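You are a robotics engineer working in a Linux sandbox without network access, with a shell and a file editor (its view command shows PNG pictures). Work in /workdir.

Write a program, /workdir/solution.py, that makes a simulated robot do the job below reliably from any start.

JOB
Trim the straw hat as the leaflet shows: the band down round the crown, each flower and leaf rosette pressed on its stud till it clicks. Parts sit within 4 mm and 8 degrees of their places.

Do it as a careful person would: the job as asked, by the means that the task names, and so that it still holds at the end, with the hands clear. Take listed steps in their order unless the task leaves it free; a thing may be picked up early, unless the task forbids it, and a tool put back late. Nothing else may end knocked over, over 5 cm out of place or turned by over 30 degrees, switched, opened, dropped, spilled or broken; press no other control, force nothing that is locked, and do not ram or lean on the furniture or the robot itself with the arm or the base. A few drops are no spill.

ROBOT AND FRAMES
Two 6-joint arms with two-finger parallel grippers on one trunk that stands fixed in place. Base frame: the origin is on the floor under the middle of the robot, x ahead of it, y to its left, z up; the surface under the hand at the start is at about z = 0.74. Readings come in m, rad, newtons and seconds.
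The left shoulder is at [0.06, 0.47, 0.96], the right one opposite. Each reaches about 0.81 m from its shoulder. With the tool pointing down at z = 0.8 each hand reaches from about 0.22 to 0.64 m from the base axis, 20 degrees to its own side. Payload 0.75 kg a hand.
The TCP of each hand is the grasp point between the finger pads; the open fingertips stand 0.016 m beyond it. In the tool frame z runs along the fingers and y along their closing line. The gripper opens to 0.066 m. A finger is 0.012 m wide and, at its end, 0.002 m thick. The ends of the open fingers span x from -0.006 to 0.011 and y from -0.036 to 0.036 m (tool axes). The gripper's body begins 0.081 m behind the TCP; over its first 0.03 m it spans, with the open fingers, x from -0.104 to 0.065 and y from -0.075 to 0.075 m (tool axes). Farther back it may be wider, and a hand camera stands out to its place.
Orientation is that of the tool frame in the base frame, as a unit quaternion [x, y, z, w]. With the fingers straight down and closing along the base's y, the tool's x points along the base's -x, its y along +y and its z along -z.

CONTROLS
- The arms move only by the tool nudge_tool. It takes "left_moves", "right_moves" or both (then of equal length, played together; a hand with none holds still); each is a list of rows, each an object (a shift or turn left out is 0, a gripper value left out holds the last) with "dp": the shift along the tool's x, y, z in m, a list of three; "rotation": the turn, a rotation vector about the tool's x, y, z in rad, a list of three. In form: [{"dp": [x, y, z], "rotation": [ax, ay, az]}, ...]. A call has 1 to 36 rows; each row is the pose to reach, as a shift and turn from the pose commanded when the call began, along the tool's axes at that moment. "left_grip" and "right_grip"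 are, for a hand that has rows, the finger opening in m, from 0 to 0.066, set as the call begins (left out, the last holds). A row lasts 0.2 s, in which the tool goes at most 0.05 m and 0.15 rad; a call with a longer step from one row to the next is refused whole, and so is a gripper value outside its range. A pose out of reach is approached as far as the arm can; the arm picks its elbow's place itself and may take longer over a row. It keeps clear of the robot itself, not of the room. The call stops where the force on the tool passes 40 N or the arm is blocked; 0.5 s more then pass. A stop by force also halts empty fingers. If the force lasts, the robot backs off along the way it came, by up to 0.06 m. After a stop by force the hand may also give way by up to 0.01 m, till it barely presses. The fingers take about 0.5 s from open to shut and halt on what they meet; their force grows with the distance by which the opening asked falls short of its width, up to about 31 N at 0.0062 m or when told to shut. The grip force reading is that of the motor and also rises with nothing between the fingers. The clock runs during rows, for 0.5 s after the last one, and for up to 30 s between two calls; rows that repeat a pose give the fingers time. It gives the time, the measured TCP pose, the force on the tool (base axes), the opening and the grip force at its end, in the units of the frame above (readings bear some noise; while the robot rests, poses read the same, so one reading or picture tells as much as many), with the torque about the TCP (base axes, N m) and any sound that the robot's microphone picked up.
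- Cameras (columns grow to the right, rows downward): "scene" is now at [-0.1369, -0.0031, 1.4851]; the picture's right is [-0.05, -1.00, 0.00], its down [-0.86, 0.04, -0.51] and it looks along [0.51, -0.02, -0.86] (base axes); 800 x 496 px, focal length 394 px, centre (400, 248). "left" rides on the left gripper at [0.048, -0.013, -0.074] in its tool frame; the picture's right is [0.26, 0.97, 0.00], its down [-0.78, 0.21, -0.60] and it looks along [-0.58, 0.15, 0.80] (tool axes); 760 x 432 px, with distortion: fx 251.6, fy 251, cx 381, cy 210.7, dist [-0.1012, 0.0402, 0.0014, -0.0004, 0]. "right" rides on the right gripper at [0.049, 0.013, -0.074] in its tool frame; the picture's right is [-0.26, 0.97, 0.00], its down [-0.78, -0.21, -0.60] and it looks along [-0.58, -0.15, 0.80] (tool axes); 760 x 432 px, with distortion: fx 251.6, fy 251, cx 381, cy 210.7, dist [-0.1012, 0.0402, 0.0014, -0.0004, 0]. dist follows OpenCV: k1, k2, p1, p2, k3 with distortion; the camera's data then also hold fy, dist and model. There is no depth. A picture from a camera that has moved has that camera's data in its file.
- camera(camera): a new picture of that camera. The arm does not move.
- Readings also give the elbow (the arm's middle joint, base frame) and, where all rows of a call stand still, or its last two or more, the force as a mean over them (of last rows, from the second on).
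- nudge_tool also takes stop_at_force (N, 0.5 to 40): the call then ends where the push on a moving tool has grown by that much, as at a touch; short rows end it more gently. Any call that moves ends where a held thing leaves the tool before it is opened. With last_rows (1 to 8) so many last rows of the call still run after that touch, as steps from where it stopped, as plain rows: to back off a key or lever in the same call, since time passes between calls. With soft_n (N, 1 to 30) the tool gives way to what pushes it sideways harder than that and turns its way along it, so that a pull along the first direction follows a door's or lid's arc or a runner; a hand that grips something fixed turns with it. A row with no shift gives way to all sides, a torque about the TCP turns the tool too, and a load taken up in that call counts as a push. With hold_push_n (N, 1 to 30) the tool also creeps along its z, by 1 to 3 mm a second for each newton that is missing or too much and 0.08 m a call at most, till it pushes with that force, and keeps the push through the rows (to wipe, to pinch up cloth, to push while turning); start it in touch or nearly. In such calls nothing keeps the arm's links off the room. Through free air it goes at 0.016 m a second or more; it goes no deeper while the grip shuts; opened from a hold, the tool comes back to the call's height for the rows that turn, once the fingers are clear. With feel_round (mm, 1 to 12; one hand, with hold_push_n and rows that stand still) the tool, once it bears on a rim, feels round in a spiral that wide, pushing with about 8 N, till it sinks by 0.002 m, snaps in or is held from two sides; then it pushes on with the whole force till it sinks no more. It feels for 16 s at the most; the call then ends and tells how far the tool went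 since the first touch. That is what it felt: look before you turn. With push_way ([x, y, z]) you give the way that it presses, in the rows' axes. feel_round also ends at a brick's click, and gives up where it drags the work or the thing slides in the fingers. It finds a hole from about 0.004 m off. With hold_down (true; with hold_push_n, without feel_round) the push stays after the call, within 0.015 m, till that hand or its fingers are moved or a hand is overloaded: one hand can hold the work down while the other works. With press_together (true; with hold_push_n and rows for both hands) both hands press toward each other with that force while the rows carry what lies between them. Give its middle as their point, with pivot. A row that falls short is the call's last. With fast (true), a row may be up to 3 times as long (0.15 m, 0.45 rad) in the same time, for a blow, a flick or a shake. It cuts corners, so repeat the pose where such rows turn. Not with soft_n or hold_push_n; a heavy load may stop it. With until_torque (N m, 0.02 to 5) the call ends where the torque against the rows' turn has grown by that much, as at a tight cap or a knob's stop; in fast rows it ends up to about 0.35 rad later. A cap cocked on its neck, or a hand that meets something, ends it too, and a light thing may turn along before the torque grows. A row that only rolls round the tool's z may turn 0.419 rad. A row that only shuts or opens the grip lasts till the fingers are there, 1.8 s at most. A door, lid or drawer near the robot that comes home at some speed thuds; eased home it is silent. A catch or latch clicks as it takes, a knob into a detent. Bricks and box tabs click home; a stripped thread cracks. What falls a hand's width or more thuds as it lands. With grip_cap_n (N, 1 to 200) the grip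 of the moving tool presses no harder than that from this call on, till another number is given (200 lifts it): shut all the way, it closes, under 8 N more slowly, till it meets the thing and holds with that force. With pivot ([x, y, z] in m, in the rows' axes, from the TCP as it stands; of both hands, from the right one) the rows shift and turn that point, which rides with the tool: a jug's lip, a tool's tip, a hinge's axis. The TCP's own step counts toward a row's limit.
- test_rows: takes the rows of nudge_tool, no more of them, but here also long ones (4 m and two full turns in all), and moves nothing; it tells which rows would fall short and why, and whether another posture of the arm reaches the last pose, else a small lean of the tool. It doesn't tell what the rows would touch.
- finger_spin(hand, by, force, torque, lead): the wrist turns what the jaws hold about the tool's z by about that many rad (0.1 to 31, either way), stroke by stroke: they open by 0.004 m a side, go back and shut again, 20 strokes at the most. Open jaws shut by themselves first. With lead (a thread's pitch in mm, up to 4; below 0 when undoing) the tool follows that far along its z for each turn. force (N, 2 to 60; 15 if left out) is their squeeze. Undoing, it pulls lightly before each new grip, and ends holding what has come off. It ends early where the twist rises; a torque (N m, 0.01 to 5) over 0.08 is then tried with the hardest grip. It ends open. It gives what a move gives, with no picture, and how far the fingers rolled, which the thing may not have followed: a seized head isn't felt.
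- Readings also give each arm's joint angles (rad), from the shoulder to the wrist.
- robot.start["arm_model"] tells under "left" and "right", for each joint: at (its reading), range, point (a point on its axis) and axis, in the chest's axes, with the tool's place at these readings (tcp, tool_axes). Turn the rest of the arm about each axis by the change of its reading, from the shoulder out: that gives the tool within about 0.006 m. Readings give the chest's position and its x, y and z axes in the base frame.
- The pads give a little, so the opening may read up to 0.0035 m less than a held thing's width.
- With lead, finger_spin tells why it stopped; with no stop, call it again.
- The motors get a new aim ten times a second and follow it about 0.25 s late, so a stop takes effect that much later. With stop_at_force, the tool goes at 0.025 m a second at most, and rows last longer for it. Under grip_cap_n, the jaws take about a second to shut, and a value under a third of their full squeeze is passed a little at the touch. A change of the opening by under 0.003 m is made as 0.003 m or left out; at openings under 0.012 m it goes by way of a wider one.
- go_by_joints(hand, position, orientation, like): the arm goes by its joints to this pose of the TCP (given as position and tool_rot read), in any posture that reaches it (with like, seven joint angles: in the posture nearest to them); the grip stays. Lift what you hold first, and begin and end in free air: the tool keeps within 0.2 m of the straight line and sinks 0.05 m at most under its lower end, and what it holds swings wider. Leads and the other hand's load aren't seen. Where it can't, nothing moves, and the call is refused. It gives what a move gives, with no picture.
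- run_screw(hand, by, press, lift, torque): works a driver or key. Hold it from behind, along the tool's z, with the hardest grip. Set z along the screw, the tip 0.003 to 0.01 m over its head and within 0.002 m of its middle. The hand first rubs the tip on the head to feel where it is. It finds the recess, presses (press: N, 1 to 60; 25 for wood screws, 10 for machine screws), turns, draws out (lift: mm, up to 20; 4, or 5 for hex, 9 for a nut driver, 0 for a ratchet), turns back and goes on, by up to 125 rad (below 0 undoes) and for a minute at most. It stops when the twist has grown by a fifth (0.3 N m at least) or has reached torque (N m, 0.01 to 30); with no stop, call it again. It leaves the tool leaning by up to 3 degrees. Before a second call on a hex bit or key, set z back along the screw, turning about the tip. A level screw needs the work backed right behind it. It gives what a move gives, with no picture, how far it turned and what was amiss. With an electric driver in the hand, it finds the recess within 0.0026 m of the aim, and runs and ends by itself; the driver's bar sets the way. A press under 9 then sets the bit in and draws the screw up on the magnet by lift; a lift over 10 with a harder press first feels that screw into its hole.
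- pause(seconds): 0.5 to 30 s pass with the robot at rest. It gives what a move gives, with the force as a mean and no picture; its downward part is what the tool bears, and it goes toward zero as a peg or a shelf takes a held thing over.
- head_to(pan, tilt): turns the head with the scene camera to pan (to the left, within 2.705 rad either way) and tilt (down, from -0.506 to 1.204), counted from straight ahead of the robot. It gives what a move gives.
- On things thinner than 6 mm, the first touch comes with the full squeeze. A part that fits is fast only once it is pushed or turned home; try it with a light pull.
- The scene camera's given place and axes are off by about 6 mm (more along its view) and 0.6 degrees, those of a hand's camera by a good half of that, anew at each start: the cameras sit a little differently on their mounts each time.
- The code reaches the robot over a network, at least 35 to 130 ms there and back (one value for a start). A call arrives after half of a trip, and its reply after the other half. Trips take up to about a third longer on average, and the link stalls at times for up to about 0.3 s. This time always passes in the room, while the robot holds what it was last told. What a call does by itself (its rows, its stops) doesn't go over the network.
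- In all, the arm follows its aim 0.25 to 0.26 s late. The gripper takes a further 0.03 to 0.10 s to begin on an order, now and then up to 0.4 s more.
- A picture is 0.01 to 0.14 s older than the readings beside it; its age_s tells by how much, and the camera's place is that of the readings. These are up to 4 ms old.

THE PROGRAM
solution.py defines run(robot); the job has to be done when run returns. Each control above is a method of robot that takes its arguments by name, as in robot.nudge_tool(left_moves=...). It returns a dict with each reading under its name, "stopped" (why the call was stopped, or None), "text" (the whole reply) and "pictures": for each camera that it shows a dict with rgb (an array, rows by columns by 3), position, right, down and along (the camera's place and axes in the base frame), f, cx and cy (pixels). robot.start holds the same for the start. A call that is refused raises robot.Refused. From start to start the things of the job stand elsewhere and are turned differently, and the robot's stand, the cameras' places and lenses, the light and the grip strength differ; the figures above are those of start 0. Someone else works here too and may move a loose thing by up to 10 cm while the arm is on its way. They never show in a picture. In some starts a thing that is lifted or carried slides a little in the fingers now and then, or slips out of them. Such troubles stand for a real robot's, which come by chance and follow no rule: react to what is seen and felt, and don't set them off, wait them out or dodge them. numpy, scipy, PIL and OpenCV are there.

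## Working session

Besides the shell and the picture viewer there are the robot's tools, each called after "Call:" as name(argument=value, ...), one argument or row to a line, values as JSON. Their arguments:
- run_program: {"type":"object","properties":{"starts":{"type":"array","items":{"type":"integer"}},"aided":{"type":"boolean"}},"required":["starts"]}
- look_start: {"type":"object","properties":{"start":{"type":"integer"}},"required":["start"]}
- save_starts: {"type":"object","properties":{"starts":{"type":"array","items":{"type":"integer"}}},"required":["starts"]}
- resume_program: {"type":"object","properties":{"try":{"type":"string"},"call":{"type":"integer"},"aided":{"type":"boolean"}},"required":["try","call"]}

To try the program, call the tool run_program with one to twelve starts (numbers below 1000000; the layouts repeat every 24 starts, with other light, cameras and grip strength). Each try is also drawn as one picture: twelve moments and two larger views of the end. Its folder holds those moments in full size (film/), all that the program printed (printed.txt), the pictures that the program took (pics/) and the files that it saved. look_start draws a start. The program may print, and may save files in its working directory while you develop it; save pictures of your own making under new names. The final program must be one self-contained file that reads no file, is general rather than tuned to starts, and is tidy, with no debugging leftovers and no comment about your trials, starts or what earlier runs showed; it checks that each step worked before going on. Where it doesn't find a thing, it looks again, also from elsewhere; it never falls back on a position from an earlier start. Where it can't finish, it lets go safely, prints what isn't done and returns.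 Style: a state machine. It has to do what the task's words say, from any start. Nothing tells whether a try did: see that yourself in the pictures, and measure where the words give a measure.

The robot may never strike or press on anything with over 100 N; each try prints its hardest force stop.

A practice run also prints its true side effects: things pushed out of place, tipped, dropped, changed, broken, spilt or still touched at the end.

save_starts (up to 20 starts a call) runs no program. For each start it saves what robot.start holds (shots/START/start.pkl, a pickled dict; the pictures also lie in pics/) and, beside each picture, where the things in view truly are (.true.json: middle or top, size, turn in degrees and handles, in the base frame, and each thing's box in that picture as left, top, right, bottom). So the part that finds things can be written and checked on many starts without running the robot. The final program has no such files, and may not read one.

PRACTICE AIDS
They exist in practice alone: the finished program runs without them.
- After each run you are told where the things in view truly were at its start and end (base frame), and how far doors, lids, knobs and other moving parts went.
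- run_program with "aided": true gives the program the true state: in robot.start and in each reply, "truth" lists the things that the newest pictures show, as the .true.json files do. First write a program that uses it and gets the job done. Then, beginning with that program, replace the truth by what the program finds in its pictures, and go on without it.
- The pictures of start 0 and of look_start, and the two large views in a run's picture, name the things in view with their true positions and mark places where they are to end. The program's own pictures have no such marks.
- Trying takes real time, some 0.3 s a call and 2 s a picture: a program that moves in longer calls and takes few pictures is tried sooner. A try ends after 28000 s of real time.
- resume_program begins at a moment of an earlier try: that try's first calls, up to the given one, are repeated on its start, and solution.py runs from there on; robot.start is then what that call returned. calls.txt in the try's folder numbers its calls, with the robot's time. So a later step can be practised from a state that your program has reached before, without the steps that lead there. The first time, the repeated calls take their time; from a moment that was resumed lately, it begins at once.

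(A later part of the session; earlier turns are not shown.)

```bash
cd /workdir/dev; cat src/b_vision.py
```

```text
# ---------------------------------------------------------------- the cameras

def colour_gains(view):
    """The gains on red, green and blue that make the table grey."""
    pixels = view.project([[x, y, TABLE] for x in np.arange(0.25, 0.7, 0.01) for y in np.arange(-0.55, 0.4, 0.01)])
    columns, rows = pixels[view.contains(pixels)].astype(int).T
    colours = view.rgb[rows, columns].astype(np.float32)
    colours = colours[(colours.min(1) > 60) & (colours.max(1) < np.minimum(1.45 * colours.min(1), 250))]
    if len(colours) < 30:
        return np.ones(3, np.float32)
    return np.median(colours[:, 1:2] / colours, axis=0)


def finger_edges(gap):
    """The finger edges that the hand camera sees: (start, end, side), in the tool frame."""
    edges = []
    for side in (-1, 1):
        def corner(x, y, z):
            return np.array([x / 1000, side * (gap / 2 + y / 1000), z / 1000])
        edges += [(corner(-15.56, 3.75, -24.74), corner(-1.27, -0.17, 15.26), side),
                  (corner(-1.27, -0.17, 15.26), corner(8.42, -0.17, 15.26), side),
                  (corner(8.42, 2.12, 15.26), corner(11.78, 8.59, -0.74), side)]
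    return edges


def edge_offsets(profiles, offsets, span):
    """The sub-pixel place and the height of the steepest rise along each profile."""
    rise = profiles[:, span:] - profiles[:, :-span]
    weight = np.clip(rise - 0.6 * rise.max(1, keepdims=True), 0, None)
    middles = (offsets[span:] + offsets[:-span]) / 2
    return (weight * middles).sum(1) / (weight.sum(1) + 1e-9), rise.max(1)


def fit_camera_mount(view, gap):
    """Corrects a view in the tool frame by its empty fingers. Gives (view, share of edge found)."""
    edges = finger_edges(gap)
    points, normals, owner = [], [], []
    for index, (start, end, side) in enumerate(edges):
        shares = np.linspace(0.2, 0.8, 10) if index % 3 == 1 else np.linspace(0.08, 0.92, 24)
        line = start + (end - start) * shares[:, None]
        way = unit(view.project(line + 0.01 * (end - start)) - view.project(line))
        points.append(line)
        normals.append(side * np.c_[way[:, 1], -way[:, 0]])
        owner += [index] * len(line)
    points, normals, owner = np.vstack(points), np.vstack(normals), np.array(owner)
    grey = cv2.GaussianBlur(view.rgb.astype(np.float32).mean(2), (0, 0), 0.6)

    steps = np.arange(-0.0135, 0.0136, 0.0015)
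    shifts = np.stack(np.meshgrid(steps, steps, steps), -1).reshape(-1, 3)
    pixels = view.project(points[None, ::2] - shifts[:, None])
    level = np.log(grey + 20)
    contrast = sample(level, pixels + 4 * normals[::2]) - sample(level, pixels - 4 * normals[::2])
    change = np.r_[shifts[np.clip(contrast, -0.5, 0.5).mean(1).argmax()], np.zeros(3)]

    def misfit(change, rays, lines):
        moved = view.shifted(change)
        planes = unit(np.array([np.cross(a - moved.place, b - moved.place) for a, b, _ in edges]))
        return np.r_[np.sum((rays @ moved.axes.T) * planes[lines], 1) * view.focal[0],
                     change / np.repeat([0.016, 0.013], 3)]

    for width in (7, 4, 3):
        pixels = view.shifted(change).project(points)
        offsets = np.arange(-width, width + 0.01, 0.25)
        profiles = sample(grey, pixels[:, None] + normals[:, None] * offsets[:, None])
        found, rise = edge_offsets(profiles, offsets, 8)
        good = rise > 12
        rays = view.local_rays((pixels + normals * found[:, None])[good])
        fit = least_squares(misfit, change, args=(rays, owner[good]), loss="cauchy", f_scale=0.5,
                            x_scale="jac")
        change = fit.x
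    return view.shifted(change), np.sum(np.abs(fit.fun[:-6]) < 0.6) / len(points)


# ---------------------------------------------------------------- the hat

def straw_outline(view, hat):
    """Rays (camera frame) along the hat's outline where the bare table lies behind it."""
    image = cv2.GaussianBlur(view.rgb.astype(np.float32), (0, 0), 0.6)
    yellow = np.log((image[..., 1] + 8) / (image[..., 2] + 8))
    light = image.mean(2)
    plain = (light > 65) & (yellow < 0.25)
    if plain.sum() < 500:
        return np.zeros((0, 3))
    table = np.median(yellow[plain])
    mask = cv2.morphologyEx(((yellow > table + 0.25) & (light > 33)).astype(np.uint8),
                            cv2.MORPH_OPEN, np.ones((3, 3)))
    tint = image[..., 1] - image[..., 2] * np.exp(table)
    offsets = np.arange(-5, 5.01, 0.25)
    outline = [np.zeros((0, 2))]
    for contour in cv2.findContours(mask, cv2.RETR_EXTERNAL, cv2.CHAIN_APPROX_NONE)[0]:
        area = cv2.contourArea(contour, True)
        if abs(area) < 3000:
            continue
        line = gaussian_filter1d(contour[:, 0].astype(float), 3, axis=0, mode="wrap")
        way = unit(np.roll(line, -1, 0) - np.roll(line, 1, 0))
        outward = np.sign(area) * np.c_[way[:, 1], -way[:, 0]]
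        across = line[:, None] + outward[:, None] * offsets[:, None]
        profiles = sample(tint, across)
        found, _ = edge_offsets(-profiles, offsets, 4)
        good = ((sample(light, across[:, -1]) > 55) & (np.abs(profiles[:, -1]) < 8)
                & (np.abs(found) < 3) & view.contains(line))
        outline.append((line + outward * found[:, None])[good][::3])
    rays = view.local_rays(np.vstack(outline))
    return rays[np.abs(outline_misfit(view, rays, hat, metric=True)) < 0.13]


def outline_misfit(view, rays, hat, metric=False):
    """How far outside the hat's surface each ray passes, in pixels or in metres."""
    rays = rays @ view.axes.T
    reach = (TABLE + HAT_PROFILE[:, 1] - view.place[2]) / np.minimum(rays[:, 2:], -1e-3)
    spots = view.place[:2] + rays[:, None, :2] * reach[..., None] - hat[:2]
    outside = np.linalg.norm(spots, axis=2) - HAT_PROFILE[:, 0]
    row, nearest = np.arange(len(rays)), outside.argmin(1)
    if metric:
        return outside[row, nearest]
    radial = unit(spots[row, nearest])
    normal = unit(np.cross(np.c_[-radial[:, 1], radial[:, 0], np.zeros(len(rays))], rays))
    slant = np.abs(np.sum(normal[:, :2] * radial, 1))
    return outside[row, nearest] * slant / reach[row, nearest] * view.focal[0]


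def find_stud(view, guess, search):
    """Looks for the rim of a stud's disc near a point. Gives its middle, or None."""
    step = 0.0004
    patch = view.plan(guess, search + 0.011, step)
    level = np.log(cv2.GaussianBlur(patch, (0, 0), 1.0) + 8)
    colour = np.dstack([level[..., 1] - level[..., 2], level[..., 0] - level[..., 1], level[..., 1]])
    usable = (patch[..., 0] > 50) & (colour[..., 0] > 0.5 * np.median(colour[..., 0]) - 0.5)
    usable = cv2.erode(usable.astype(np.uint8), np.ones((7, 7))) > 0
    if usable.mean() < 0.3:
        return None
    grain = np.vstack([(colour[5:] - colour[:-5])[usable[5:] & usable[:-5]],
                       (colour[:, 5:] - colour[:, :-5])[usable[:, 5:] & usable[:, :-5]]])
    typical = grain
    for _ in range(4):
        whiten = np.linalg.cholesky(np.linalg.inv(typical.T @ typical / len(typical) + 2e-5 * np.eye(3)))
        typical = grain[np.sum((grain @ whiten) ** 2, 1) < 9]
    colour, usable = (colour @ whiten).astype(np.float32), usable.astype(np.float32)

    count = int(round(search / step))
    corner = patch.shape[0] // 2 - count

    def displaced(image, offset):
        warp = np.c_[np.eye(2), corner + offset / step]
        return cv2.warpAffine(image, warp, (2 * count + 1,) * 2,
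                              flags=cv2.INTER_LINEAR | cv2.WARP_INVERSE_MAP)

    sight = guess - view.place
    pin_hides_rim = np.linalg.norm(sight[:2]) > -0.4 * sight[2]
    scores = []
    for angle in np.arange(32) * np.pi / 16:
        way = heading(angle)[:2]
        if pin_hides_rim and way @ unit(sight[:2]) > 0.85:
            continue
        jump = (displaced(colour, way * (STUD_DISC_RADIUS + 0.0007))
                - displaced(colour, way * (STUD_DISC_RADIUS - 0.0007)))
        scores.append(displaced(usable, way * STUD_DISC_RADIUS) * np.log1p(np.sum(jump ** 2, 2) / 3))
    score = cv2.GaussianBlur(np.mean(scores, 0), (0, 0), 0.7)
    row, column = np.unravel_index(score.argmax(), score.shape)
    if min(row, column) == 0 or max(row, column) == 2 * count or score.max() - np.median(score) < 1.15:
        return None
    peak = [index + 0.5 * (a - c) / (a - 2 * b + c) - count
            for index, (a, b, c) in ((column, score[row, column - 1:column + 2]),
                                     (row, score[row - 1:row + 2, column]))]
    return guess + step * np.r_[peak, 0.0]


def crown_hides(view, hat, point):
    top = (TABLE + CROWN_HEIGHT - point[2]) / (view.place[2] - point[2])
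    sight = point + (view.place - point) * np.linspace(0, min(top, 1.0), 20)[:, None]
    return np.linalg.norm(sight[:, :2] - hat[:2], axis=1).min() < CROWN_RADIUS + 0.012


def fit_hat(view, hat, free_studs, doubt, search):
    """Places a hand camera against the hat by its outline and its free studs.

    doubt is the expected error of the view's place and turn. Gives the corrected view, the
    information matrix that the picture holds on it, and the studs seen; None without a good fit.
    """
    rays = straw_outline(view, hat)
    if len(rays) < 40:
        return None
    seen = {}

    def misfit(change):
        moved = view.shifted(change)
        studs = [2 * (moved.project(stud_point(hat, index)) - pixel) for index, pixel in seen.items()]
        return np.concatenate([outline_misfit(moved, rays, hat)] + studs
                              + [0.3 * change / np.repeat(doubt, 3)])

    def solve(change, scales):
        for scale in scales:
            fit = least_squares(misfit, change, loss="cauchy", f_scale=scale, x_scale="jac", max_nfev=25)
            change = fit.x
        return fit

    fit = solve(np.zeros(6), (8, 2, 0.5))
    rays = rays[np.abs(fit.fun[:len(rays)]) < 1.0]
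    if len(rays) < 40:
        return None
    moved = view.shifted(fit.x)
    turns = {}
    for index in free_studs:
        guess = stud_point(hat, index)
        if (np.linalg.norm(guess - moved.place) < 0.25 and moved.contains(moved.project(guess), 15)
                and not crown_hides(moved, hat, guess)):
            stud = find_stud(moved, guess, search)
            if stud is not None and abs(np.linalg.norm(stud[:2] - hat[:2]) - STUD_CIRCLE) < 0.003:
                seen[index] = moved.project(stud)
                turns[index] = wrap(bearing(guess[:2] - hat[:2]) - bearing(stud[:2] - hat[:2]))
    change = fit.x
    if seen:
        turn = sorted(turns.values())[len(turns) // 2]
        seen = {index: pixel for index, pixel in seen.items() if abs(turns[index] - turn) < 0.02}
        spin, middle = expm(turn * UP), above(hat, 0.0)
        change = np.r_[middle + spin @ (moved.place - middle) - view.place, logm(spin @ expm(change[3:]))]
    fit = solve(change, (2, 0.7))
    slope = fit.jac[:-6]
    return view.shifted(fit.x), slope.T @ slope / 0.3 ** 2, sorted(seen)


# ---------------------------------------------------------------- a flower in the fingers

def find_foot(view, guess, search, doubt):
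    """Finds the middle of the underside of an upright flower's green foot by its front rim.

    doubt is the expected error of the guess along the line of sight. Gives None without a fit.
    """
    image = cv2.GaussianBlur(view.rgb.astype(np.float32), (0, 0), 0.6)
    soft = cv2.GaussianBlur(image, (0, 0), 1.0) + 6
    green = np.clip(np.log(soft[..., 1] / np.maximum(0.93 * soft[..., 0], 1.15 * soft[..., 2])), -0.05, 0.2)
    sight = unit(guess - view.place)
    side = unit(np.cross(UP, sight))
    angles = bearing(-sight) + np.radians(np.arange(-84, 85, 4))
    rim = FOOT_RADIUS * np.array([heading(angle) for angle in angles])

    def outline(middle):
        pixels = view.project(middle + rim)
        way = unit(np.gradient(pixels, axis=0))
        outward = np.c_[way[:, 1], -way[:, 0]]
        return pixels, outward * np.sign(np.sum(outward * (pixels - view.project(middle))))

    steps = np.arange(-search, search + 1e-6, 0.0005)
    shifts = (steps[:, None, None] * side + steps[None, :, None] * np.cross(sight, side)).reshape(-1, 3)
    outward = outline(guess)[1][5:-5]
    pixels = view.project(guess + shifts[:, None] + rim[5:-5])
    score = (sample(green, pixels - 2.5 * outward) - sample(green, pixels + 2.5 * outward)).mean(1)
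    if score.max() < 0.09:
        return None
    middle = guess + shifts[score.argmax()]

    def misfit(middle, edges):
        pixels, outward = outline(middle)
        return np.r_[np.sum((edges - pixels) * outward, 1)[good], 0.3 * (middle - guess) @ sight / doubt]

    for width in (4, 3, 3):
        pixels, outward = outline(middle)
        offsets = np.arange(-width, width + 0.01, 0.25)
        across = pixels[:, None] + outward[:, None] * offsets[:, None]
        found, rise = edge_offsets(sample(image[..., 0] + image[..., 1], across), offsets, 6)
        edges = pixels + outward * found[:, None]
        beyond = sample(soft[..., 1], edges + 3 * outward) / sample(soft[..., 0], edges + 3 * outward)
        good = ((sample(green, edges - 2.5 * outward) > 0.04) & (beyond > 0.65) & (beyond < 1.08)
                & (rise > 0.4 * np.median(rise)))
        if good.sum() < 18:
            return None
        fit = least_squares(misfit, middle, args=(edges,), loss="cauchy", f_scale=0.4, x_scale=0.001)
        middle = fit.x
    find_foot.debug = edges[good], fit.fun
    return middle if np.sum(np.abs(fit.fun) < 0.6) >= 18 else None
```

```bash
cd /workdir/dev; cat src/c_arm.py
```

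```text
# ---------------------------------------------------------------- the arms

JOINTS = [0, 1, 3, 4, 5, 6]
# Expected errors of an arm's model: joint zeros, shift of its base, shift and turn of its
# tool, tilt of its base.
MODEL_DOUBT = np.r_[np.radians([1.2, 1.0, 1.0, 3, 3, 4]), [0.007, 0.007, 0.003], [0.0008] * 3,
                    [0.004] * 3, [0.011] * 2]
STIFFNESS = np.array([250.0, 300.0, 250.0, 70.0, 80.0, 30.0])   # N m per rad
CREEP_STEP = np.array([0.001, 0.001, 0.0015, 0.003, 0.003, 0.01])   # rad per row
TRAVEL_HEIGHT = 0.135


class Chain:
    """An arm's kinematics as its readings tell them."""

    def __init__(self, start, hand):
        model, chest = start["arm_model"][hand], np.array(start["chest position"])
        self.rest = np.array(model["at"])[JOINTS]
        self.limits = np.array(model["range"])[JOINTS]
        self.points = np.array(model["point"])[JOINTS] + chest
        self.ways = unit(np.array(model["axis"])[JOINTS])
        self.tcp = np.array(model["tcp"]) + chest
        self.axes = orthonormal(np.array(model["tool_axes"]).T)
        self.shoulder = self.points[1]
        self.hand_length = (self.tcp - self.points[4]) @ self.axes[:, 2]

    def forward(self, angles):
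        """The tool's place, axes and Jacobian."""
        turn, shift, points, ways = np.eye(3), np.zeros(3), [], []
        for point, way, step in zip(self.points, self.ways,
                                    expm(self.ways * (angles - self.rest)[:, None])):
            points.append(turn @ point + shift)
            ways.append(turn @ way)
            shift = shift + turn @ (point - step @ point)
            turn = turn @ step
        place, ways = turn @ self.tcp + shift, np.array(ways)
        return place, turn @ self.axes, np.vstack([np.cross(ways, place - np.array(points)).T, ways.T])

    def inverse(self, place, axes, angles):
        """The joint angles for a pose, near the given ones; None where it is out of reach."""
        angles = np.array(angles, float)
        for _ in range(40):
            at, turned, jacobian = self.forward(angles)
            error = np.r_[place - at, logm(axes @ turned.T)]
            if np.abs(error).max() < 1e-6:
                return angles
            step = np.linalg.solve(jacobian.T @ jacobian + 1e-6 * np.eye(6), jacobian.T @ error)
            angles += step * min(1.0, 0.4 / np.abs(step).max())
            angles[2] = max(angles[2], 0.03)
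        return None

    def corrected(self, angles, errors):
        """The tool's true pose at these readings, and how it changes with the model's errors."""
        place, axes, jacobian = self.forward(angles + errors[:6])
        tilt = expm(np.r_[errors[15:], 0.0])
        place, axes = tilt @ (place - self.shoulder), tilt @ axes
        slope = np.zeros((6, 17))
        slope[:, :6], slope[:3, 6:9], slope[:3, 9:12], slope[3:, 12:15] = jacobian, np.eye(3), axes, axes
        slope[:, 15:] = np.c_[np.cross(np.eye(3)[:2], place), np.eye(3)[:2]].T
        return place + self.shoulder + errors[6:9] + axes @ errors[9:12], axes @ expm(errors[12:15]), slope

    def readings_for(self, place, axes, errors, near):
        """The joint readings at which the tool truly has this pose; None out of reach."""
        axes = axes @ expm(-errors[12:15])
        untilt = expm(np.r_[-errors[15:], 0.0])
        place = untilt @ (place - self.shoulder - errors[6:9] - axes @ errors[9:12]) + self.shoulder
        angles = self.inverse(place, untilt @ axes, near + errors[:6])
        return None if angles is None else angles - errors[:6]

    def lag(self, angles):
        """How far each joint sags from its command, and how far friction holds it back."""
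        _, axes, jacobian = self.forward(angles)
        lever = -(jacobian[2] + np.cross(jacobian[3:].T, -0.1 * axes[:, 2])[:, 2])
        sag = lever * np.radians([0.0, 2.4, 1.1, 4.0, 4.0, 0.0])
        friction = np.radians([0.2, 0.15, 0.35, 0.15, 0.15, 0.1])
        friction[1] += np.radians(1.45) * abs(lever[1])
        return sag, friction


class Arm:
    """One arm with its gripper and camera. Poses given to it and by it are true ones."""

    def __init__(self, robot, hand):
        self.robot, self.hand = robot, hand
        self.side = 1 if hand == "left" else -1
        self.chain = Chain(robot.start, hand)
        self.errors = np.zeros(len(MODEL_DOUBT))
        self.sightings, self.clicks = [], 0
        self.take(robot.start)
        self.command = self.angles - self.chain.lag(self.angles)[0]
        self.extra_sag = np.zeros(6)
        self.adrift = True
        self.mount = self.given_mount = self.gains = None

    # ---- readings

    def take(self, reply):
        def reading(name):
            return np.array(reply[f"{self.hand}_{name}"], float)
        self.reply = reply
        self.clicks += "snap" in reply.get("text", "")
        self.read_pose = reading("position"), Rotation.from_quat(reading("tool_rot")).as_matrix()
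        self.angles = reading("joint angles")[JOINTS]
        self.gap, self.force = float(reading("finger_gap")), reading("force")
        place, axes, jacobian = self.chain.forward(self.angles)
        weights = np.repeat([1 / 0.0002, 1 / 0.0008], 3)
        error = np.r_[self.read_pose[0] - place, logm(self.read_pose[1] @ axes.T)] * weights
        slope = jacobian * weights[:, None]
        self.angles += np.linalg.solve(slope.T @ slope + np.eye(6) / 0.0008 ** 2, slope.T @ error)

    def pose(self):
        return self.chain.corrected(self.angles, self.errors)[:2]

    def locate(self, point):
        """Where a point of the tool frame is."""
        place, axes = self.pose()
        return place + axes @ point

    def slope(self, point):
        """How a point of the tool frame moves with each joint."""
        _, axes, jacobian = self.chain.forward(self.angles + self.errors[:6])
        return jacobian[:3] + np.cross(jacobian[3:].T, axes @ point).T

    def angles_for(self, place, axes, near=None):
        return self.chain.readings_for(place, axes, self.errors, self.angles if near is None else near)

    def posture(self, place, axes):
        """The joint angles for a pose with the elbow up and the wrist bent; None if there are none."""
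        wrist = place - self.chain.hand_length * axes[:, 2] - self.chain.shoulder
        if np.linalg.norm(wrist) > 0.615:
            return None
        swing = bearing(wrist)
        guess = np.array([swing, 0.6, 1.1, 0.0, 1.3, wrap(swing - bearing(-axes[:, 0]))])
        guess[[0, 5]] *= -self.side
        angles = self.angles_for(place, axes, guess)
        if angles is None or angles[2] < 0.25 or angles[4] < 0.2 or abs(angles[3]) > 2.0:
            return None
        angles[5] = wrap(angles[5])
        low, high = self.chain.limits.T
        return angles if np.all((angles > low + 0.1) & (angles < high - 0.1)) else None

    # ---- moving

    def send(self, commands, grip=None, **options):
        """Plays commands, given as joint angles, as rows. Tells whether they all ran."""
        steps, previous = [], self.command
        for command in commands:
            (start, frame, _), (end, axes, _) = self.chain.forward(previous), self.chain.forward(command)
            count = int(1 + max(np.linalg.norm(end - start) / 0.04, np.linalg.norm(logm(frame.T @ axes)) / 0.125))
            steps += [previous + (command - previous) * (n + 1) / count for n in range(count)]
            previous = command
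        if grip is not None:
            options[f"{self.hand}_grip"] = float(np.clip(grip, 0.0, 0.066))
        for first in range(0, len(steps), 36):
            origin, frame, _ = self.chain.forward(self.command)
            poses = [self.chain.forward(step) for step in steps[first:first + 36]]
            options[f"{self.hand}_moves"] = [
                {"dp": (frame.T @ (place - origin)).tolist(), "rotation": logm(frame.T @ axes).tolist()}
                for place, axes, _ in poses]
            self.take(self.robot.nudge_tool(**options))
            self.command = steps[first:first + 36][-1]
            if self.reply["stopped"]:
                self.command, self.adrift = self.angles, True
                return False
        return True

    def anchor(self):
        """Makes sure of the commanded pose, which rows count from, by naming it in full."""
        command = self.led(self.angles, np.zeros(6))
        place, axes, _ = self.chain.forward(command)
        self.take(self.robot.go_by_joints(hand=self.hand, position=place.tolist(),
                                          orientation=Rotation.from_matrix(axes).as_quat().tolist(),
                                          like=np.insert(self.angles, 2, 0.0).tolist()))
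        self.command, self.adrift = command, False

    def led(self, angles, way):
        """The command that brings the joints to these angles when they move this way (-1 to 1)."""
        sag, friction = self.chain.lag(angles)
        return angles - sag - self.extra_sag + way * friction

    def swing(self, target, grip=None):
        """Turns all joints evenly to these angles."""
        count = int(2 + np.max(np.abs(target - self.angles) / [0.06, 0.06, 0.08, 0.14, 0.12, 0.2]))
        shares = (1 - np.cos(np.pi * np.arange(1, count + 1) / count)) / 2
        way = 0.6 * np.clip((target - self.angles) / 0.02, -1, 1)
        commands = [self.led(self.angles + (target - self.angles) * share, way) for share in shares]
        return self.send(commands + commands[-1:], grip)

    def follow(self, poses, grip=None, **options):
        """Goes through poses that lie close together, leading each joint by its sag and friction."""
        angles, commands = self.angles, []
        for place, axes in poses:
            previous, angles = angles, self.angles_for(place, axes, angles)
            if angles is None:
                return False
            commands.append(self.led(angles, 0.9 * np.clip((angles - previous) / 0.001, -1, 1)))
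        return self.send(commands + commands[-1:], grip, **options)

    def move(self, place, axes=None, grip=None, step=0.02, **options):
        """Goes along the straight line to a pose and slows down near it."""
        origin, frame = self.pose()
        turn = np.zeros(3) if axes is None else logm(frame.T @ axes)
        count = int(2 + 1.5 * max(np.linalg.norm(place - origin) / step, np.linalg.norm(turn) / 0.1))
        shares = np.sin(np.pi / 2 * np.arange(1, count + 1) / count)
        return self.follow([(origin + (place - origin) * share, frame @ expm(turn * share))
                            for share in shares], grip, **options)

    def play(self):
        """How far each joint's command leads it, and how far it must lead to turn it."""
        sag, friction = self.chain.lag(self.angles)
        return self.command + sag + self.extra_sag - self.angles, friction

    def creep(self, change, free=True):
        """Turns joints slowly by a little, after taking up the play of their friction.

        In free air it learns from the joints that turned how far they sag.
        """
        before, way = self.angles, np.sign(change)
        lead, friction = self.play()
        start = self.command + way * np.clip(0.7 * friction - lead * way, 0, None)
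        count = int(1 + min(np.max(np.abs(change) / CREEP_STEP), 20))
        commands = [start + change * n / count for n in range(1, count + 1)]
        done = self.send(commands + commands[-1:])
        if done and free:
            turned = (self.angles - before) * way > 0.0005
            self.extra_sag -= 0.3 * turned * np.clip(self.play()[0] - way * friction, -0.006, 0.006)
        return done

    def relax(self):
        """Takes the push out of the joints where they stand."""
        command = self.led(self.angles, np.zeros(6))
        count = int(1 + min(np.max(np.abs(command - self.command)) / 0.02, 6))
        return self.send([self.command + (command - self.command) * n / count for n in range(1, count + 1)])

    def settle(self, place, axes, tolerance=0.0012):
        """Works the tool onto a pose nearby, against the joints' friction. Gives what is left."""
        target = self.angles_for(place, axes)
        for _ in range(6):
            at, turned = self.pose()
            if target is None or (np.linalg.norm(place - at) < tolerance
                                  and np.linalg.norm(logm(axes @ turned.T)) < 0.015):
                break
            change = target - self.angles
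            self.creep(np.where(np.abs(change) > CREEP_STEP * 0.8, change, 0.0))
        return np.linalg.norm(place - self.pose()[0])

    def grip(self, opening, rows=4):
        return self.send([self.command] * rows, opening)

    # ---- seeing

    def find_mount(self):
        """Measures how the camera sits on the gripper, and its colour cast, over the table."""
        view = View(self.robot.camera(camera=self.hand)["pictures"][self.hand])
        place, axes = self.read_pose
        self.gains = colour_gains(view)
        self.given_mount = View(view.picture, axes.T @ view.axes, axes.T @ (view.place - place))
        self.mount, share = fit_camera_mount(self.given_mount, self.gap)
        return share > 0.6

    def look(self):
        self.shot = self.robot.camera(camera=self.hand)
        picture = self.shot["pictures"][self.hand]
        given = View(picture)
        axes = given.axes @ self.given_mount.axes.T
        angles = self.chain.inverse(given.place - axes @ self.given_mount.place, axes, self.angles)
        if angles is not None:
            self.angles = angles
        place, axes = self.pose()
        return View(dict(picture, rgb=picture["rgb"] * self.gains),
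                    axes @ self.mount.axes, place + axes @ self.mount.place)

    def learn(self, view, information):
        """Refits the arm's model to all the camera poses that the hat has shown."""
        noise = np.diag(np.repeat([0.0003, 0.0015], 3) ** 2)
        weight = np.linalg.inv(np.linalg.inv(information + np.eye(6)) + noise)
        self.sightings.append((self.angles, view.place, view.axes, weight))
        for limit in (np.inf, 400, 40, 40):
            curvature = np.diag(1 / MODEL_DOUBT ** 2)
            pull = -curvature @ self.errors
            for angles, seen_place, seen_axes, weight in self.sightings:
                place, axes, slope = self.chain.corrected(angles, self.errors)
                lever = axes @ self.mount.place
                slope[:3] += np.cross(slope[3:].T, lever).T
                error = np.r_[seen_place - place - lever, logm(seen_axes @ (axes @ self.mount.axes).T)]
                weight = weight / (1 + (error @ weight @ error / limit) ** 2)
                curvature += slope.T @ weight @ slope
                pull += slope.T @ weight @ error
            self.errors = self.errors + np.linalg.solve(curvature, pull)

    # ---- going places

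    def rise(self):
        if self.pose()[0][2] < TABLE + TRAVEL_HEIGHT - 0.015:
            self.move(above(self.pose()[0], TRAVEL_HEIGHT))

    def travel(self, place, axes, grip=None):
        """Goes up, across and down to a pose, drawn in on the way to pass what stands far out."""
        self.rise()
        if self.adrift:
            self.anchor()
        target = self.posture(above(place, max(TRAVEL_HEIGHT, place[2] - TABLE)), axes)
        if target is None:
            return False
        middle, turned, _ = self.chain.forward((self.angles + target) / 2)
        outward = (middle - self.chain.shoulder) * [1, 1, 0]
        stops = [target]
        if abs(target[0] - self.angles[0]) > 0.2 and np.linalg.norm(outward) > 0.5:
            stops.insert(0, self.posture(above(self.chain.shoulder + 0.48 * unit(outward), TRAVEL_HEIGHT + 0.02),
                                         tool_axes(bearing(-turned[:, 0]))))
        return (all(self.swing(stop, grip) for stop in stops if stop is not None)
                and self.move(place, axes))

    def wrist_turns(self, point, target):
        """The turns of shoulder, forearm and wrist that bring a point of the tool to a target."""
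        change = np.zeros(6)
        change[[1, 3, 4]] = np.linalg.solve(self.slope(point)[:, [1, 3, 4]], target - self.locate(point))
        return change

    def aim(self, point, target):
        """Sets the wrist so that the shoulder alone will carry a point of the tool through a target."""
        for _ in range(8):
            change = self.wrist_turns(point, target) * [0, 0, 0, 1, 1, 0]
            change[np.linalg.norm(self.slope(point), axis=0) * np.abs(change) < 0.0002] = 0.0
            if np.linalg.norm(self.slope(point) @ change) < 0.0003:
                return True
            self.creep(0.85 * change)
        return False

    def push(self, point):
        """The force with which the shoulder bears down on a point of the tool, beyond its friction."""
        lever = -self.slope(point)[2, 1]
        lead, friction = self.play()
        return (lead[1] * np.sign(lever) - friction[1]) * STIFFNESS[1] / abs(lever)

    def bear(self, point, force):
        """Adds to the force with which a point of the tool pushes."""
        change = self.slope(point).T @ force / STIFFNESS
        return self.send([self.command + change * share for share in (0.5, 1, 1)])
```

```bash
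cd /workdir/dev; cat src/d_plan.py; cat src/x_common.py; cat src/x8.py
```

```text
# ---------------------------------------------------------------- choosing poses

def gripper_points(gap):
    """Points over the fingers, the gripper's body and its camera, in the tool frame."""
    points = []
    for back in np.linspace(0.0, 0.096, 13):
        for x in np.linspace(-0.0015 - 0.36 * back, 0.0085 + 0.21 * back, 3):
            points += [[x, side * (gap / 2 + out), 0.016 - back]
                       for side in (-1, 1) for out in (0.0, 0.002 + 0.4 * back)]
    for xs, half_width, zs in (((-0.035, 0.028), 0.075, (-0.081, -0.11)),          # rail
                               ((0.04, 0.065), 0.03, (-0.068, -0.09)),             # camera
                               ((-0.104, -0.07, -0.04), 0.045, (-0.095, -0.14)),   # box
                               ((-0.03, 0.03), 0.035, (-0.14, -0.19))):            # wrist
        points += [[x, y, z] for x in xs for y in np.linspace(-half_width, half_width, 5) for z in zs]
    return np.array(points)


def clearance(points, posts):
    """How far points stay from the robot's stand and from upright posts (x, y, radius, height)."""
    height = points[:, 2] - TABLE
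    beside = np.linalg.norm(points[:, None, :2] - posts[:, :2], axis=2) - posts[:, 2]
    return min(np.maximum(beside, height[:, None] - posts[:, 3]).min(),
               np.maximum(points[:, 0] - STAND_EDGE, height - STAND_HEIGHT).min() - 0.01)


def ease(angles):
    """A posture's merit: 0 at best, less near full stretch, a straight wrist or the end of the roll."""
    return -np.sum(np.clip([(0.8 - angles[2]) / 0.55, (0.7 - angles[4]) / 0.45,
                            (abs(angles[5]) - 2.4) / 0.55], 0, None) ** 2)


class Stance:
    """A pose of the tool that puts one of its points on a spot, with its merit."""

    def __init__(self, arm, point, spot, yaw, lean):
        self.arm, self.point, self.yaw, self.lean = arm, point, yaw, lean
        self.axes = tool_axes(yaw, lean)
        self.place = spot - self.axes @ point
        self.merit = -np.inf

    def judge(self, body, posts, least_room):
        room = clearance(self.place + body @ self.axes.T, posts)
        if room > least_room:
            low = self.arm.posture(self.place, self.axes)
            if low is not None and self.arm.posture(above(self.place, TRAVEL_HEIGHT), self.axes) is not None:
                self.merit = ease(low) + 2 * (min(room, 0.008) / 0.008 - 1)
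        return self


def best_stance(arm, point, spot, yaws, lean, gap, posts, least_room=0.0):
    """The best way to put a point of the tool on a spot; yaws come in order of liking. Or None."""
    body, best = gripper_points(gap), None
    for rank, yaw in enumerate(yaws):
        handicap = 0.5 * rank / len(yaws)
        if best is not None and best.merit > -handicap:
            break
        stance = Stance(arm, point, spot, yaw, lean).judge(body, posts, least_room)
        stance.merit -= handicap
        if stance.merit > (-np.inf if best is None else best.merit):
            best = stance
    return best


def fan(middle, half, step=np.radians(10)):
    """Directions round a middle one, nearest first."""
    count = int(half / step + 1e-6)
    return middle + step * np.array(sorted(range(-count, count + 1), key=abs))


def foot_in_hand(lean):
    """Where the underside of a well held flower is in the tool frame."""
    return np.array([0.0035, 0.0, 0.010]) - tool_axes(0.0, lean).T @ (0.012 * UP)


def hat_posts(hat):
    return [[*hat[:2], BRIM_RADIUS, 0.001], [*hat[:2], CROWN_RADIUS, CROWN_HEIGHT],
            [*hat[:2], BAND_RADIUS + 0.001, BRIM_HEIGHT + BAND_HEIGHT]]


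import pickle
np.set_printoptions(precision=2, suppress=True, linewidth=220)
LOG = []
OUT = open('out.txt', 'w')
def say(*a): print(*a, file=OUT, flush=True)
def thing(rep, name): return [t for t in rep['truth'] if t['name'] == name]
def hat_look(arm, hat, free=range(-4, 5), first=False):
    v = snap(arm, 'cal'); f = fit_hat(v, hat, free, (0.03, 0.1) if first else (0.005, 0.02), 0.014 if first else 0.005)
    if f is None: say('no fit'); return v
    say('hatfit', (f[0].place - v.place) * 1000, np.degrees(logm(f[0].axes @ v.axes.T)), f[2])
    arm.learn(f[0], f[1]); return f[0]
def snap(arm, tag, name=None, near=None):
    v = arm.look(); p, R = arm.pose()
    LOG.append(dict(tag=tag, h=arm.hand, picture=dict(v.picture, rgb=v.rgb.round().clip(0, 255).astype(np.uint8)), axes=v.axes, place=v.place, p=p, R=R, gap=arm.gap, truth=arm.shot.get('truth'), mount=(arm.mount.axes, arm.mount.place)))
    t = ''
    if name:
        c = thing(arm.shot, name)
        if c:
            c = min(c, key=lambda t: np.linalg.norm(np.array(t['centre']) - (p if near is None else near)))
            t = ('centre', np.array(c['centre']) * 1000, 'rel', (np.array(c['centre']) - p) * 1000, 'tilt', c['tilt'], 'yaw', c['yaw'], c['foot_top_z'])
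        hh = thing(arm.shot, 'straw hat')
        if hh: t = tuple(t) + ('hat', hh[0]['centre'][:2], hh[0]['yaw'])
    if t: say('  pic', len(LOG) - 1, tag, *t)
    return v
def state(arm, tag, ref=None):
    p, R = arm.pose(); rep = arm.reply
    extra = [l for l in rep['text'].split('\n') if not l.startswith(('t:', 'left_', 'right_', 'chest', 'head', 'left joints', 'right joints'))]
    say(f"t={rep['t']:.0f}", tag, ((p - (0 if ref is None else ref)) * 1000).round(1), 'z', np.degrees(R[:2, 2]).round(1), 'F', arm.force, 'gap', arm.gap, rep[arm.hand + '_finger_force'], rep['stopped'] or '', extra or '', {k: v for k, v in rep.items() if 'sound' in k} or '')
def true_hat(rep):
    t = thing(rep, 'straw hat')[0]; return np.r_[t['centre'][:2], np.radians(t['yaw'] - 90)]
def park(a): a.travel(np.array([0.35, a.side * 0.5, 0.97]), FINGERS_DOWN)
def best_yaw(a, fn, want, span=2.7):
    for d in sorted(np.arange(-span, span + 0.01, 0.1), key=abs):
        p, R = fn(want + d)
        if a.posture(p, R) is not None and a.posture(above(p, TRAVEL_HEIGHT), R) is not None and a.posture(p, R)[4] > 0.55: return want + d
def setup(robot, hands=('right',)):
    arms = {h: Arm(robot, h) for h in ('left', 'right')}
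    for a in arms.values():
        park(a); say('mount', a.find_mount(), a.gains)
    hat = true_hat(robot.start)
    for h in hands:
        a = arms[h]; home = bearing(a.chain.shoulder[:2] - hat[:2])
        for ang, r, z, lean in [(0, 0.16, 0.17, 0.05), (50, 0.17, 0.12, 0.45), (25, 0.13, 0.125, 0.0), (-30, 0.18, 0.12, 0.3), (-60, 0.15, 0.125, 0.1), (-50, 0.17, 0.115, 0.45), (0, 0.2, 0.115, 0.2), (-15, 0.15, 0.115, 0.35)]:
            d = home - a.side * np.radians(ang); st = best_stance(a, np.zeros(3), above(hat, z) + r * heading(d), fan(d + np.pi, 0.55), lean, 0.066, np.array(hat_posts(hat)))
            if st is None: say('skip view', ang); continue
            a.travel(st.place, st.axes); a.grip(None, 1); hat_look(a, hat, first=not a.sightings)
            if len(a.sightings) == 6: break
        say(np.degrees(a.errors[:6]), a.errors[6:12] * 1000)
        if len(hands) > 1: park(a)
    return arms, hat

TRACE = []
_send = Arm.send
def send(self, *a, **k):
    r = _send(self, *a, **k); J = self.chain.forward(self.angles)[2]
    TRACE.append(np.r_[self.side, self.reply['t'], self.angles, self.command, J.T @ np.r_[self.force, self.reply[self.hand + '_ft_torque']], self.force, self.chain.lag(self.angles)[0]]); return r
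Arm.send = send
def run(robot):
    try: go(robot)
    finally: pickle.dump(LOG, open('log.pkl', 'wb')); np.save('trace.npy', np.array(TRACE))
def scene(robot, tag):
    r = robot.camera(camera='scene'); v = View(r['pictures']['scene']); LOG.append(dict(tag=tag, picture=v.picture, axes=v.axes, place=v.place, truth=r['truth'])); return r['truth']
def go(robot):
    robot.head_to(pan=-0.08, tilt=0.86)
    arms, hat = setup(robot, ('left', 'right')); T = scene(robot, 'scene')
    F = [t for t in T if t['size'][0] < 0.05 and t['centre'][0] < 0.75 and t['name'].split()[0] in ('red', 'pink', 'white', 'blue', 'leaf')]; B = [t for t in T if 'band' in t['name']][0]
    posts = np.array(hat_posts(hat) + [[*t['centre'][:2], t['size'][0] / 2, t['size'][2]] for t in F + [B]])
    for h, a in arms.items():
        for n, t in enumerate(F):
            c = np.array(t['centre'])
            if c[1] * a.side < 0: continue
            for lean in (0.42, 0.55):
                st = best_stance(a, foot_in_hand(lean), above(c, 0), fan(bearing(c - a.chain.shoulder), np.pi), lean, t['size'][0] + 0.012, np.delete(posts, n + 3, 0))
                if st: break
            if not st: say('NO STANCE', t); continue
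            a.travel(st.place + 0.048 * UP, st.axes); a.grip(None, 1); snap(a, 'hover'); LOG[-1]['target'] = t
            say(t['name'], c, 'merit %.1f' % st.merit, lean, np.degrees(a.angles).round(), 'err', (a.pose()[0] - st.place - 0.048 * UP) * 1000, [l for l in a.reply['text'].split('\n') if 'short' in l])
        if h == 'left':
            c = np.array(B['centre'])
            for d in (2.0, 0.5):
                st = best_stance(a, np.zeros(3), above(c, 0.11) + 0.0875 * heading(d), [d + np.pi / 2, d - np.pi / 2], 0.0, 0.066, posts)
                if st: a.travel(st.place, st.axes); a.grip(None, 1); snap(a, 'band'); LOG[-1]['target'] = B
        park(a)
```

```bash
cd /workdir/dev; cat src/x4.py; cat src/x6.py; cat mont.py; for s in 2 9; do cat ../runs/017_start$s/out.txt; done
```

```text
def fetch(a, t, lean=0.42):
    name = t['name']; c = np.array(t['centre']); say('=====', name, c)
    foot = tool_axes(0, lean).T @ (-0.012 * UP) + [0.0035, 0, 0.010]
    fn = lambda y: (above(c, 0) - tool_axes(y, lean) @ foot, tool_axes(y, lean))
    g, R = fn(best_yaw(a, fn, bearing(c - a.chain.shoulder)))
    a.travel(g + 0.04 * UP, R, grip=0.06); state(a, 'hover', g); say('settle', a.settle(g + 0.035 * UP, R, 0.002)); snap(a, 'hover', name)
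    a.move(g, R, step=0.006); state(a, 'down', g); say('settle', a.settle(g, R)); state(a, 'down', g); snap(a, 'down', name)
    a.grip(0.0, 6); state(a, 'grip', g)
    a.move(g + 0.07 * UP, R, step=0.012); state(a, 'lift', g); v = snap(a, 'lift', name)
    f = find_foot(v, a.locate(foot), 0.008, 0.01); p, Q = a.pose(); say('foot', foot * 1000, Q.T @ (f - p) * 1000, len(find_foot.debug[0]))
    return Q.T @ (f - p)
def touch_down(a, foot, s):
    mm = lambda: ((a.locate(foot) - s) * 1000).round(1)
    a.creep(a.wrist_turns(foot, s + 0.018 * UP)); say('   18', mm())
    a.creep(a.wrist_turns(foot, s + 0.0145 * UP)); say('   14', mm())
    t0 = a.reply['t']; ok = a.aim(foot, s + PIN_HEIGHT * UP); say('   aim', ok, mm(), 'dt', a.reply['t'] - t0)
    for i in range(12):
        h = a.locate(foot)[2] - TABLE
        ch = a.wrist_turns(foot, a.locate(foot) - 0.0015 * UP)
        if h > PIN_HEIGHT - 0.002: ch = ch * [0, 1, 0, 0, 0, 0]
        a.creep(ch, free=False); say('      ', mm(), 'push %.1f' % a.push(foot), a.force)
        if a.push(foot) > 2.8: break
    return a.locate(foot)[2] - TABLE
def go(robot):
    arms, hat = setup(robot); a = arms['right']
    for j in range(6):
        a.relax(); c = a.command.copy(); f = a.play()[1]; o = []
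        for s in (-1, 1, -1, 1):
            a.send([c + np.eye(6)[j] * f * 0.7 * s] * 8); o.append(((a.chain.forward(a.angles)[2].T @ np.r_[a.force, a.reply['right_ft_torque']])[j], (a.angles - a.command)[j]))
        o = np.diff(o, axis=0); say('K', j, o[:, 0] / o[:, 1], np.degrees(o[:, 1]))
    todo = [t for n in ('red hat rose', 'white blossom', 'leaf rosette') for t in thing(robot.start, n)[:1]]
    for t, k in zip(todo, (0, 2, 4)):
        name = t['name']; foot = fetch(a, t); lean = 0.42
        s = stud_point(hat, k, 0.0); fn = lambda y: (s + 0.026 * UP - tool_axes(y, lean) @ foot, tool_axes(y, lean))
        yaw = best_yaw(a, fn, hat[2] + k * STUD_STEP + np.pi); p, R = fn(yaw); a.travel(p + 0.01 * UP, R); say('angles', np.degrees(a.angles))
        for off in [(0, 0), (1.5, 0), (-1.5, 0), (0, 1.5), (0, -1.5), (2.5, 0), (-2.5, 0), (0, 2.5), (0, -2.5), (0, 0)]:
            a.move(s + 0.031 * UP - R @ foot, R, step=0.008); a.move(s + 0.026 * UP - R @ foot, R, step=0.002)
            v = snap(a, 'over', name, a.locate(foot)); st = find_stud(v, s + STUD_DISC_HEIGHT * UP, 0.006)
            f = find_foot(v, a.locate(foot), 0.005, 0.0003)
            say('off', off, 'stud', None if st is None else (st - s) * 1000, 'foot moved', None if f is None else (f - a.locate(foot)) * 1000)
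            if st is not None: s = above(st, 0)
            h = touch_down(a, foot, s + 0.001 * (off[0] * heading(yaw) + off[1] * heading(yaw + np.pi / 2))); say('RESULT', name, off, 'h %.1f' % (h * 1000))
        snap(a, 'in', name, a.locate(foot))
        if h < 0.0085:
            for i in range(12):
                a.bear(foot, -2.5 * UP); say('   push', ((a.locate(foot) - s) * 1000).round(1), '%.1f' % a.push(foot), a.force, a.gap, a.reply['text'].split('heard')[1:])
                if 'heard' in a.reply['text']: break
            snap(a, 'pushed', name, a.locate(foot))
        a.relax(); state(a, 'relax', s - R @ foot)
        a.grip(a.gap + 0.012, 3); a.move(a.pose()[0] + 0.06 * UP, step=0.01); snap(a, 'away', name, s); hat = true_hat(a.shot)
TIP = np.array([0.0035, 0, 0.0165])
def band(robot, a, hat):
    c = np.array(thing(robot.start, 'blue hat band')[0]['centre'])
    d = bearing(a.chain.shoulder - hat * [1, 1, 0]); d0 = bearing(a.chain.shoulder - c) - 1.2
    depth = 0.012
    def pose(c, d, h): R = tool_axes(d + np.pi / 2, 0.0); return above(c, h) + 0.0875 * heading(d) - R @ TIP, R
    for d0 in np.arange(0, 6.28, 0.2):
        p, R = pose(c, d0, 0.02)
        if p[0] > 0.3 and a.posture(p, R) is not None and abs(a.posture(p, R)[5]) < 1.5: break
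    a.travel(p + 0.03 * UP, R, grip=0.04); a.settle(p + 0.03 * UP, R); snap(a, 'band hover', 'blue hat band')
    a.move(p, R, step=0.006); a.settle(p, R); state(a, 'down', p); a.grip(0, 6); state(a, 'grip', p); snap(a, 'band grip', 'blue hat band')
    a.move(p + 0.12 * UP, R, step=0.012); state(a, 'up', p); snap(a, 'band up', 'blue hat band')
    p, R = pose(hat, d, 0.12); a.travel(p, R); a.settle(p, R); state(a, 'over', p); snap(a, 'band over', 'blue hat band')
    p, R = pose(hat, d, 0.078); a.move(p, R, step=0.005); state(a, 'lower', p); snap(a, 'band lower', 'blue hat band')
    p, R = pose(hat, d, 0.072); a.move(p, R, step=0.002); state(a, 'lower2', p); snap(a, 'band lower2', 'blue hat band')
    a.grip(0.012, 5); state(a, 'open', p); a.move(p + 0.05 * UP); snap(a, 'band free', 'blue hat band'); park(a)
def go(robot):
    arms, hat = setup(robot, ('left', 'right')); a = arms['right']
    for k, turn, shift, lean in ((4, 1.0, (0, 0), 0.0), (4, 0.5, (0.03, 0.0), 0.25), (1, 0.0, (-0.03, 0.02), 0.0)):
        def pose(hat, h):
            R = tool_axes(hat[2] + k * STUD_STEP + np.pi, lean); return stud_point(hat, k, h) - R @ (TIP + [lean * 0.008, 0, 0]), R
        p, R = pose(hat, 0.03); a.travel(p, R, grip=0.024); a.settle(p, R); v = snap(a, 'pin hover')
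        st = find_stud(v, stud_point(hat, k), 0.008); say('stud', None if st is None else (st - stud_point(hat, k)) * 1000)
        off = np.zeros(3) if st is None else st - stud_point(hat, k)
        p, R = pose(hat, 0.0065); a.move(p + off, R, step=0.004); a.settle(p + off, R, 0.001); state(a, 'down', p + off); a.grip(0, 8); state(a, 'grip', p + off); snap(a, 'pin grip')
        for part in range(2):
            a.follow([(lambda q: (q[0] + off, q[1]))(pose(hat + np.r_[shift, turn] * (part + u) / 2, 0.0075)) for u in np.linspace(0.05, 1, 15)])
            state(a, 'turn', pose(hat + np.r_[shift, turn] * (part + 1) / 2, 0.0075)[0]); snap(a, 'turned', 'straw hat')
        say('wanted', hat + np.r_[shift, turn], np.degrees(hat[2] + turn) + 90)
        a.grip(0.024); a.move(a.pose()[0] + 0.05 * UP); snap(a, 'away', 'straw hat'); hat = true_hat(a.shot)
    park(a); band(robot, arms['left'], hat)
import sys
from PIL import Image, ImageDraw
def mont(files, out, cols=2, scale=1.0, rot=False, crop=None, labels=None):
    ims=[]
    for i,f in enumerate(files):
        im=Image.open(f).convert('RGB') if isinstance(f,str) else Image.fromarray(f.clip(0,255).astype('uint8'))
        if crop: im=im.crop(crop)
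        if rot: im=im.rotate(180)
        if scale!=1: im=im.resize((int(im.width*scale),int(im.height*scale)),Image.BICUBIC)
        lab=labels[i] if labels else (f.split('/')[-1] if isinstance(f,str) else str(i))
        ImageDraw.Draw(im).text((3,3),lab,fill=(255,255,0))
        ims.append(im)
    w=max(i.width for i in ims); h=max(i.height for i in ims)
    rows=(len(ims)+cols-1)//cols
    W=Image.new('RGB',(w*cols,h*rows))
    for i,im in enumerate(ims): W.paste(im,((i%cols)*w,(i//cols)*h))
    W.save(out)
if __name__=='__main__':
    import argparse
    a=argparse.ArgumentParser(); a.add_argument('files',nargs='+'); a.add_argument('-o',default='/tmp/a.png'); a.add_argument('-c',type=int,default=2); a.add_argument('-s',type=float,default=1); a.add_argument('-r',action='store_true'); a.add_argument('--crop',default=None)
    x=a.parse_args(); mont(x.files,x.o,x.c,x.s,x.r,tuple(map(int,x.crop.split(','))) if x.crop else None)
mount True [0.99 1.   0.96]
mount True [1.06 1.   0.92]
hatfit [ -8.27 -12.26  -4.4 ] [-1.   -4.84 -1.87] []
hatfit [-10.36  -6.36  -0.75] [1.48 1.64 2.34] [-2, -1, 1]
hatfit [-0.51 -0.71  0.06] [ 0.12 -0.05  0.19] [-1, 0]
skip view -30
skip view -60
skip view -50
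hatfit [-0.82  0.56  0.76] [0.09 0.1  0.08] [1, 2]
hatfit [-0.05 -0.16  0.22] [-0.01  0.02  0.2 ] [0, 1, 2, 3]
[ 1.81  0.   -0.59 -4.44 -2.96  1.12] [-8.98 -2.06 -0.94 -0.14  1.1  -0.37]
hatfit [ 0.24 -0.92  0.5 ] [-1.6   1.32 -0.1 ] []
hatfit [-0.33 -4.28  0.41] [ 0.37 -0.69  0.29] []
hatfit [0.43 0.11 0.03] [-0.09  0.06 -0.06] []
skip view -30
skip view -60
skip view -50
hatfit [ 0.79 -0.86  0.09] [-0.07 -0.06  0.46] [4]
hatfit [ 0.24  0.08 -0.03] [-0.05 -0.06 -0.15] [3, 4]
[-0.39  0.21 -0.24  0.27  2.29 -2.09] [ 4.75  1.12 -0.52  0.07 -0.32  0.13]
pink hat rose [0.36 0.17 0.76] merit -0.1 0.42 [ 31.  24. 111.  40.  46. -99.] err [-0.36  0.6   0.61] []
blue anemone [0.53 0.24 0.75] merit -0.1 0.42 [ 17.  36.  88.  32.  45. -67.] err [-0.15  0.11  1.25] []
leaf rosette [ 0.33 -0.24  0.75] merit -0.2 0.42 [  27.   19.  122.   34.   44. -116.] err [-1.29 -0.31  0.1 ] []
blue anemone [ 0.41 -0.24  0.75] merit -0.2 0.42 [ 45.  25. 110. -34.  44. 107.] err [ 0.84 -0.75  0.11] []
white blossom [ 0.54 -0.41  0.75] merit -0.1 0.42 [ 17.  33.  96. -31.  45.  92.] err [ 0.23 -0.19  0.52] []
red hat rose [ 0.26 -0.27  0.76] merit -0.3 0.42 [  31.   12.  134.   33.   44. -129.] err [-2.   -0.71  0.14] []
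white blossom [ 0.46 -0.31  0.75] merit -0.2 0.42 [ 33.  27. 107. -33.  46. 105.] err [-0.21 -1.19 -0.1 ] []
pink hat rose [ 0.39 -0.42  0.76] merit -0.2 0.42 [  -5.   17.  124.   31.   47. -125.] err [-1.25  0.07  0.78] []
leaf rosette [ 0.32 -0.41  0.75] merit -0.3 0.42 [ 32.  10. 137. -33.  44. 135.] err [ 0.04 -1.11 -0.08] []
mount True [1.07 1.   0.94]
mount True [0.98 1.   0.98]
hatfit [-0.65  1.07  4.3 ] [-0.79  2.61  0.01] []
hatfit [ 5.84  6.55 -1.01] [-0.51 -0.87 -2.4 ] [-2, -1, 0]
hatfit [-0.26 -0.22 -0.27] [-0.08 -0.05 -0.02] [-1, 1]
hatfit [ 0.21 -0.42  0.97] [0.06 0.19 0.19] [1, 2, 3]
hatfit [ 0.24  0.15 -0.1 ] [ 0.01 -0.07  0.06] [2, 3, 4]
hatfit [-0.21  0.4   0.13] [ 0.02  0.03 -0.06] [2, 3, 4]
[-1.1  -0.17 -0.53  2.4   1.68 -2.8 ] [-0.93  0.15 -0.14 -1.24 -0.34 -0.23]
hatfit [-8.38  6.1  -1.5 ] [-0.85 -1.14  1.38] []
hatfit [-0.48 -3.8   0.18] [ 0.28 -0.56  0.21] []
hatfit [0.43 0.35 0.2 ] [-0.07  0.12 -0.05] []
hatfit [ 2.44 -3.03  0.3 ] [-0.23  0.06  1.03] [2, 3, 4]
hatfit [-0.38  0.63  0.  ] [-0.03  0.05 -0.01] [2, 3]
hatfit [ 0.25 -0.03  0.28] [-0.03  0.04  0.03] [2, 3, 4]
[ 0.85 -0.13  0.33 -1.27 -0.15 -4.43] [ 4.88 -1.85  0.13  0.54  0.5   0.13]
pink hat rose [0.52 0.17 0.76] merit -0.1 0.42 [ 27.  40.  81.  24.  47. -70.] err [1.5  1.44 1.74] []
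blue anemone [0.51 0.29 0.75] merit -0.1 0.42 [ 13.  33.  95.  28.  46. -86.] err [1.31 1.87 0.29] []
leaf rosette [ 0.46 -0.29  0.75] merit -0.2 0.42 [ 34.  26. 108. -33.  43. 100.] err [-0.69 -1.54 -0.34] []
blue anemone [ 0.42 -0.53  0.75] merit -0.2 0.42 [  3.  19. 122. -35.  42. 115.] err [-2.55 -1.15 -0.89] []
white blossom [ 0.23 -0.46  0.75] merit -1.4 0.42 [  -3.    6.  144.    8.   54. -167.] err [-1.88  0.56  0.45] []
red hat rose [ 0.29 -0.37  0.76] merit -0.3 0.42 [   5.    9.  139.   35.   45. -129.] err [-1.07  0.18 -0.07] []
white blossom [ 0.32 -0.28  0.75] merit -0.2 0.42 [ 52.  15. 128. -34.  45. 127.] err [-0.72 -1.42  0.79] []
pink hat rose [ 0.39 -0.38  0.76] merit -0.2 0.42 [ 28.  18. 123. -33.  46. 124.] err [ 0.   -1.56  1.23] []
leaf rosette [ 0.34 -0.53  0.75] merit -0.2 0.42 [ -28.   13.  133.   34.   47. -127.] err [-1.94  1.2   0.48] []
```

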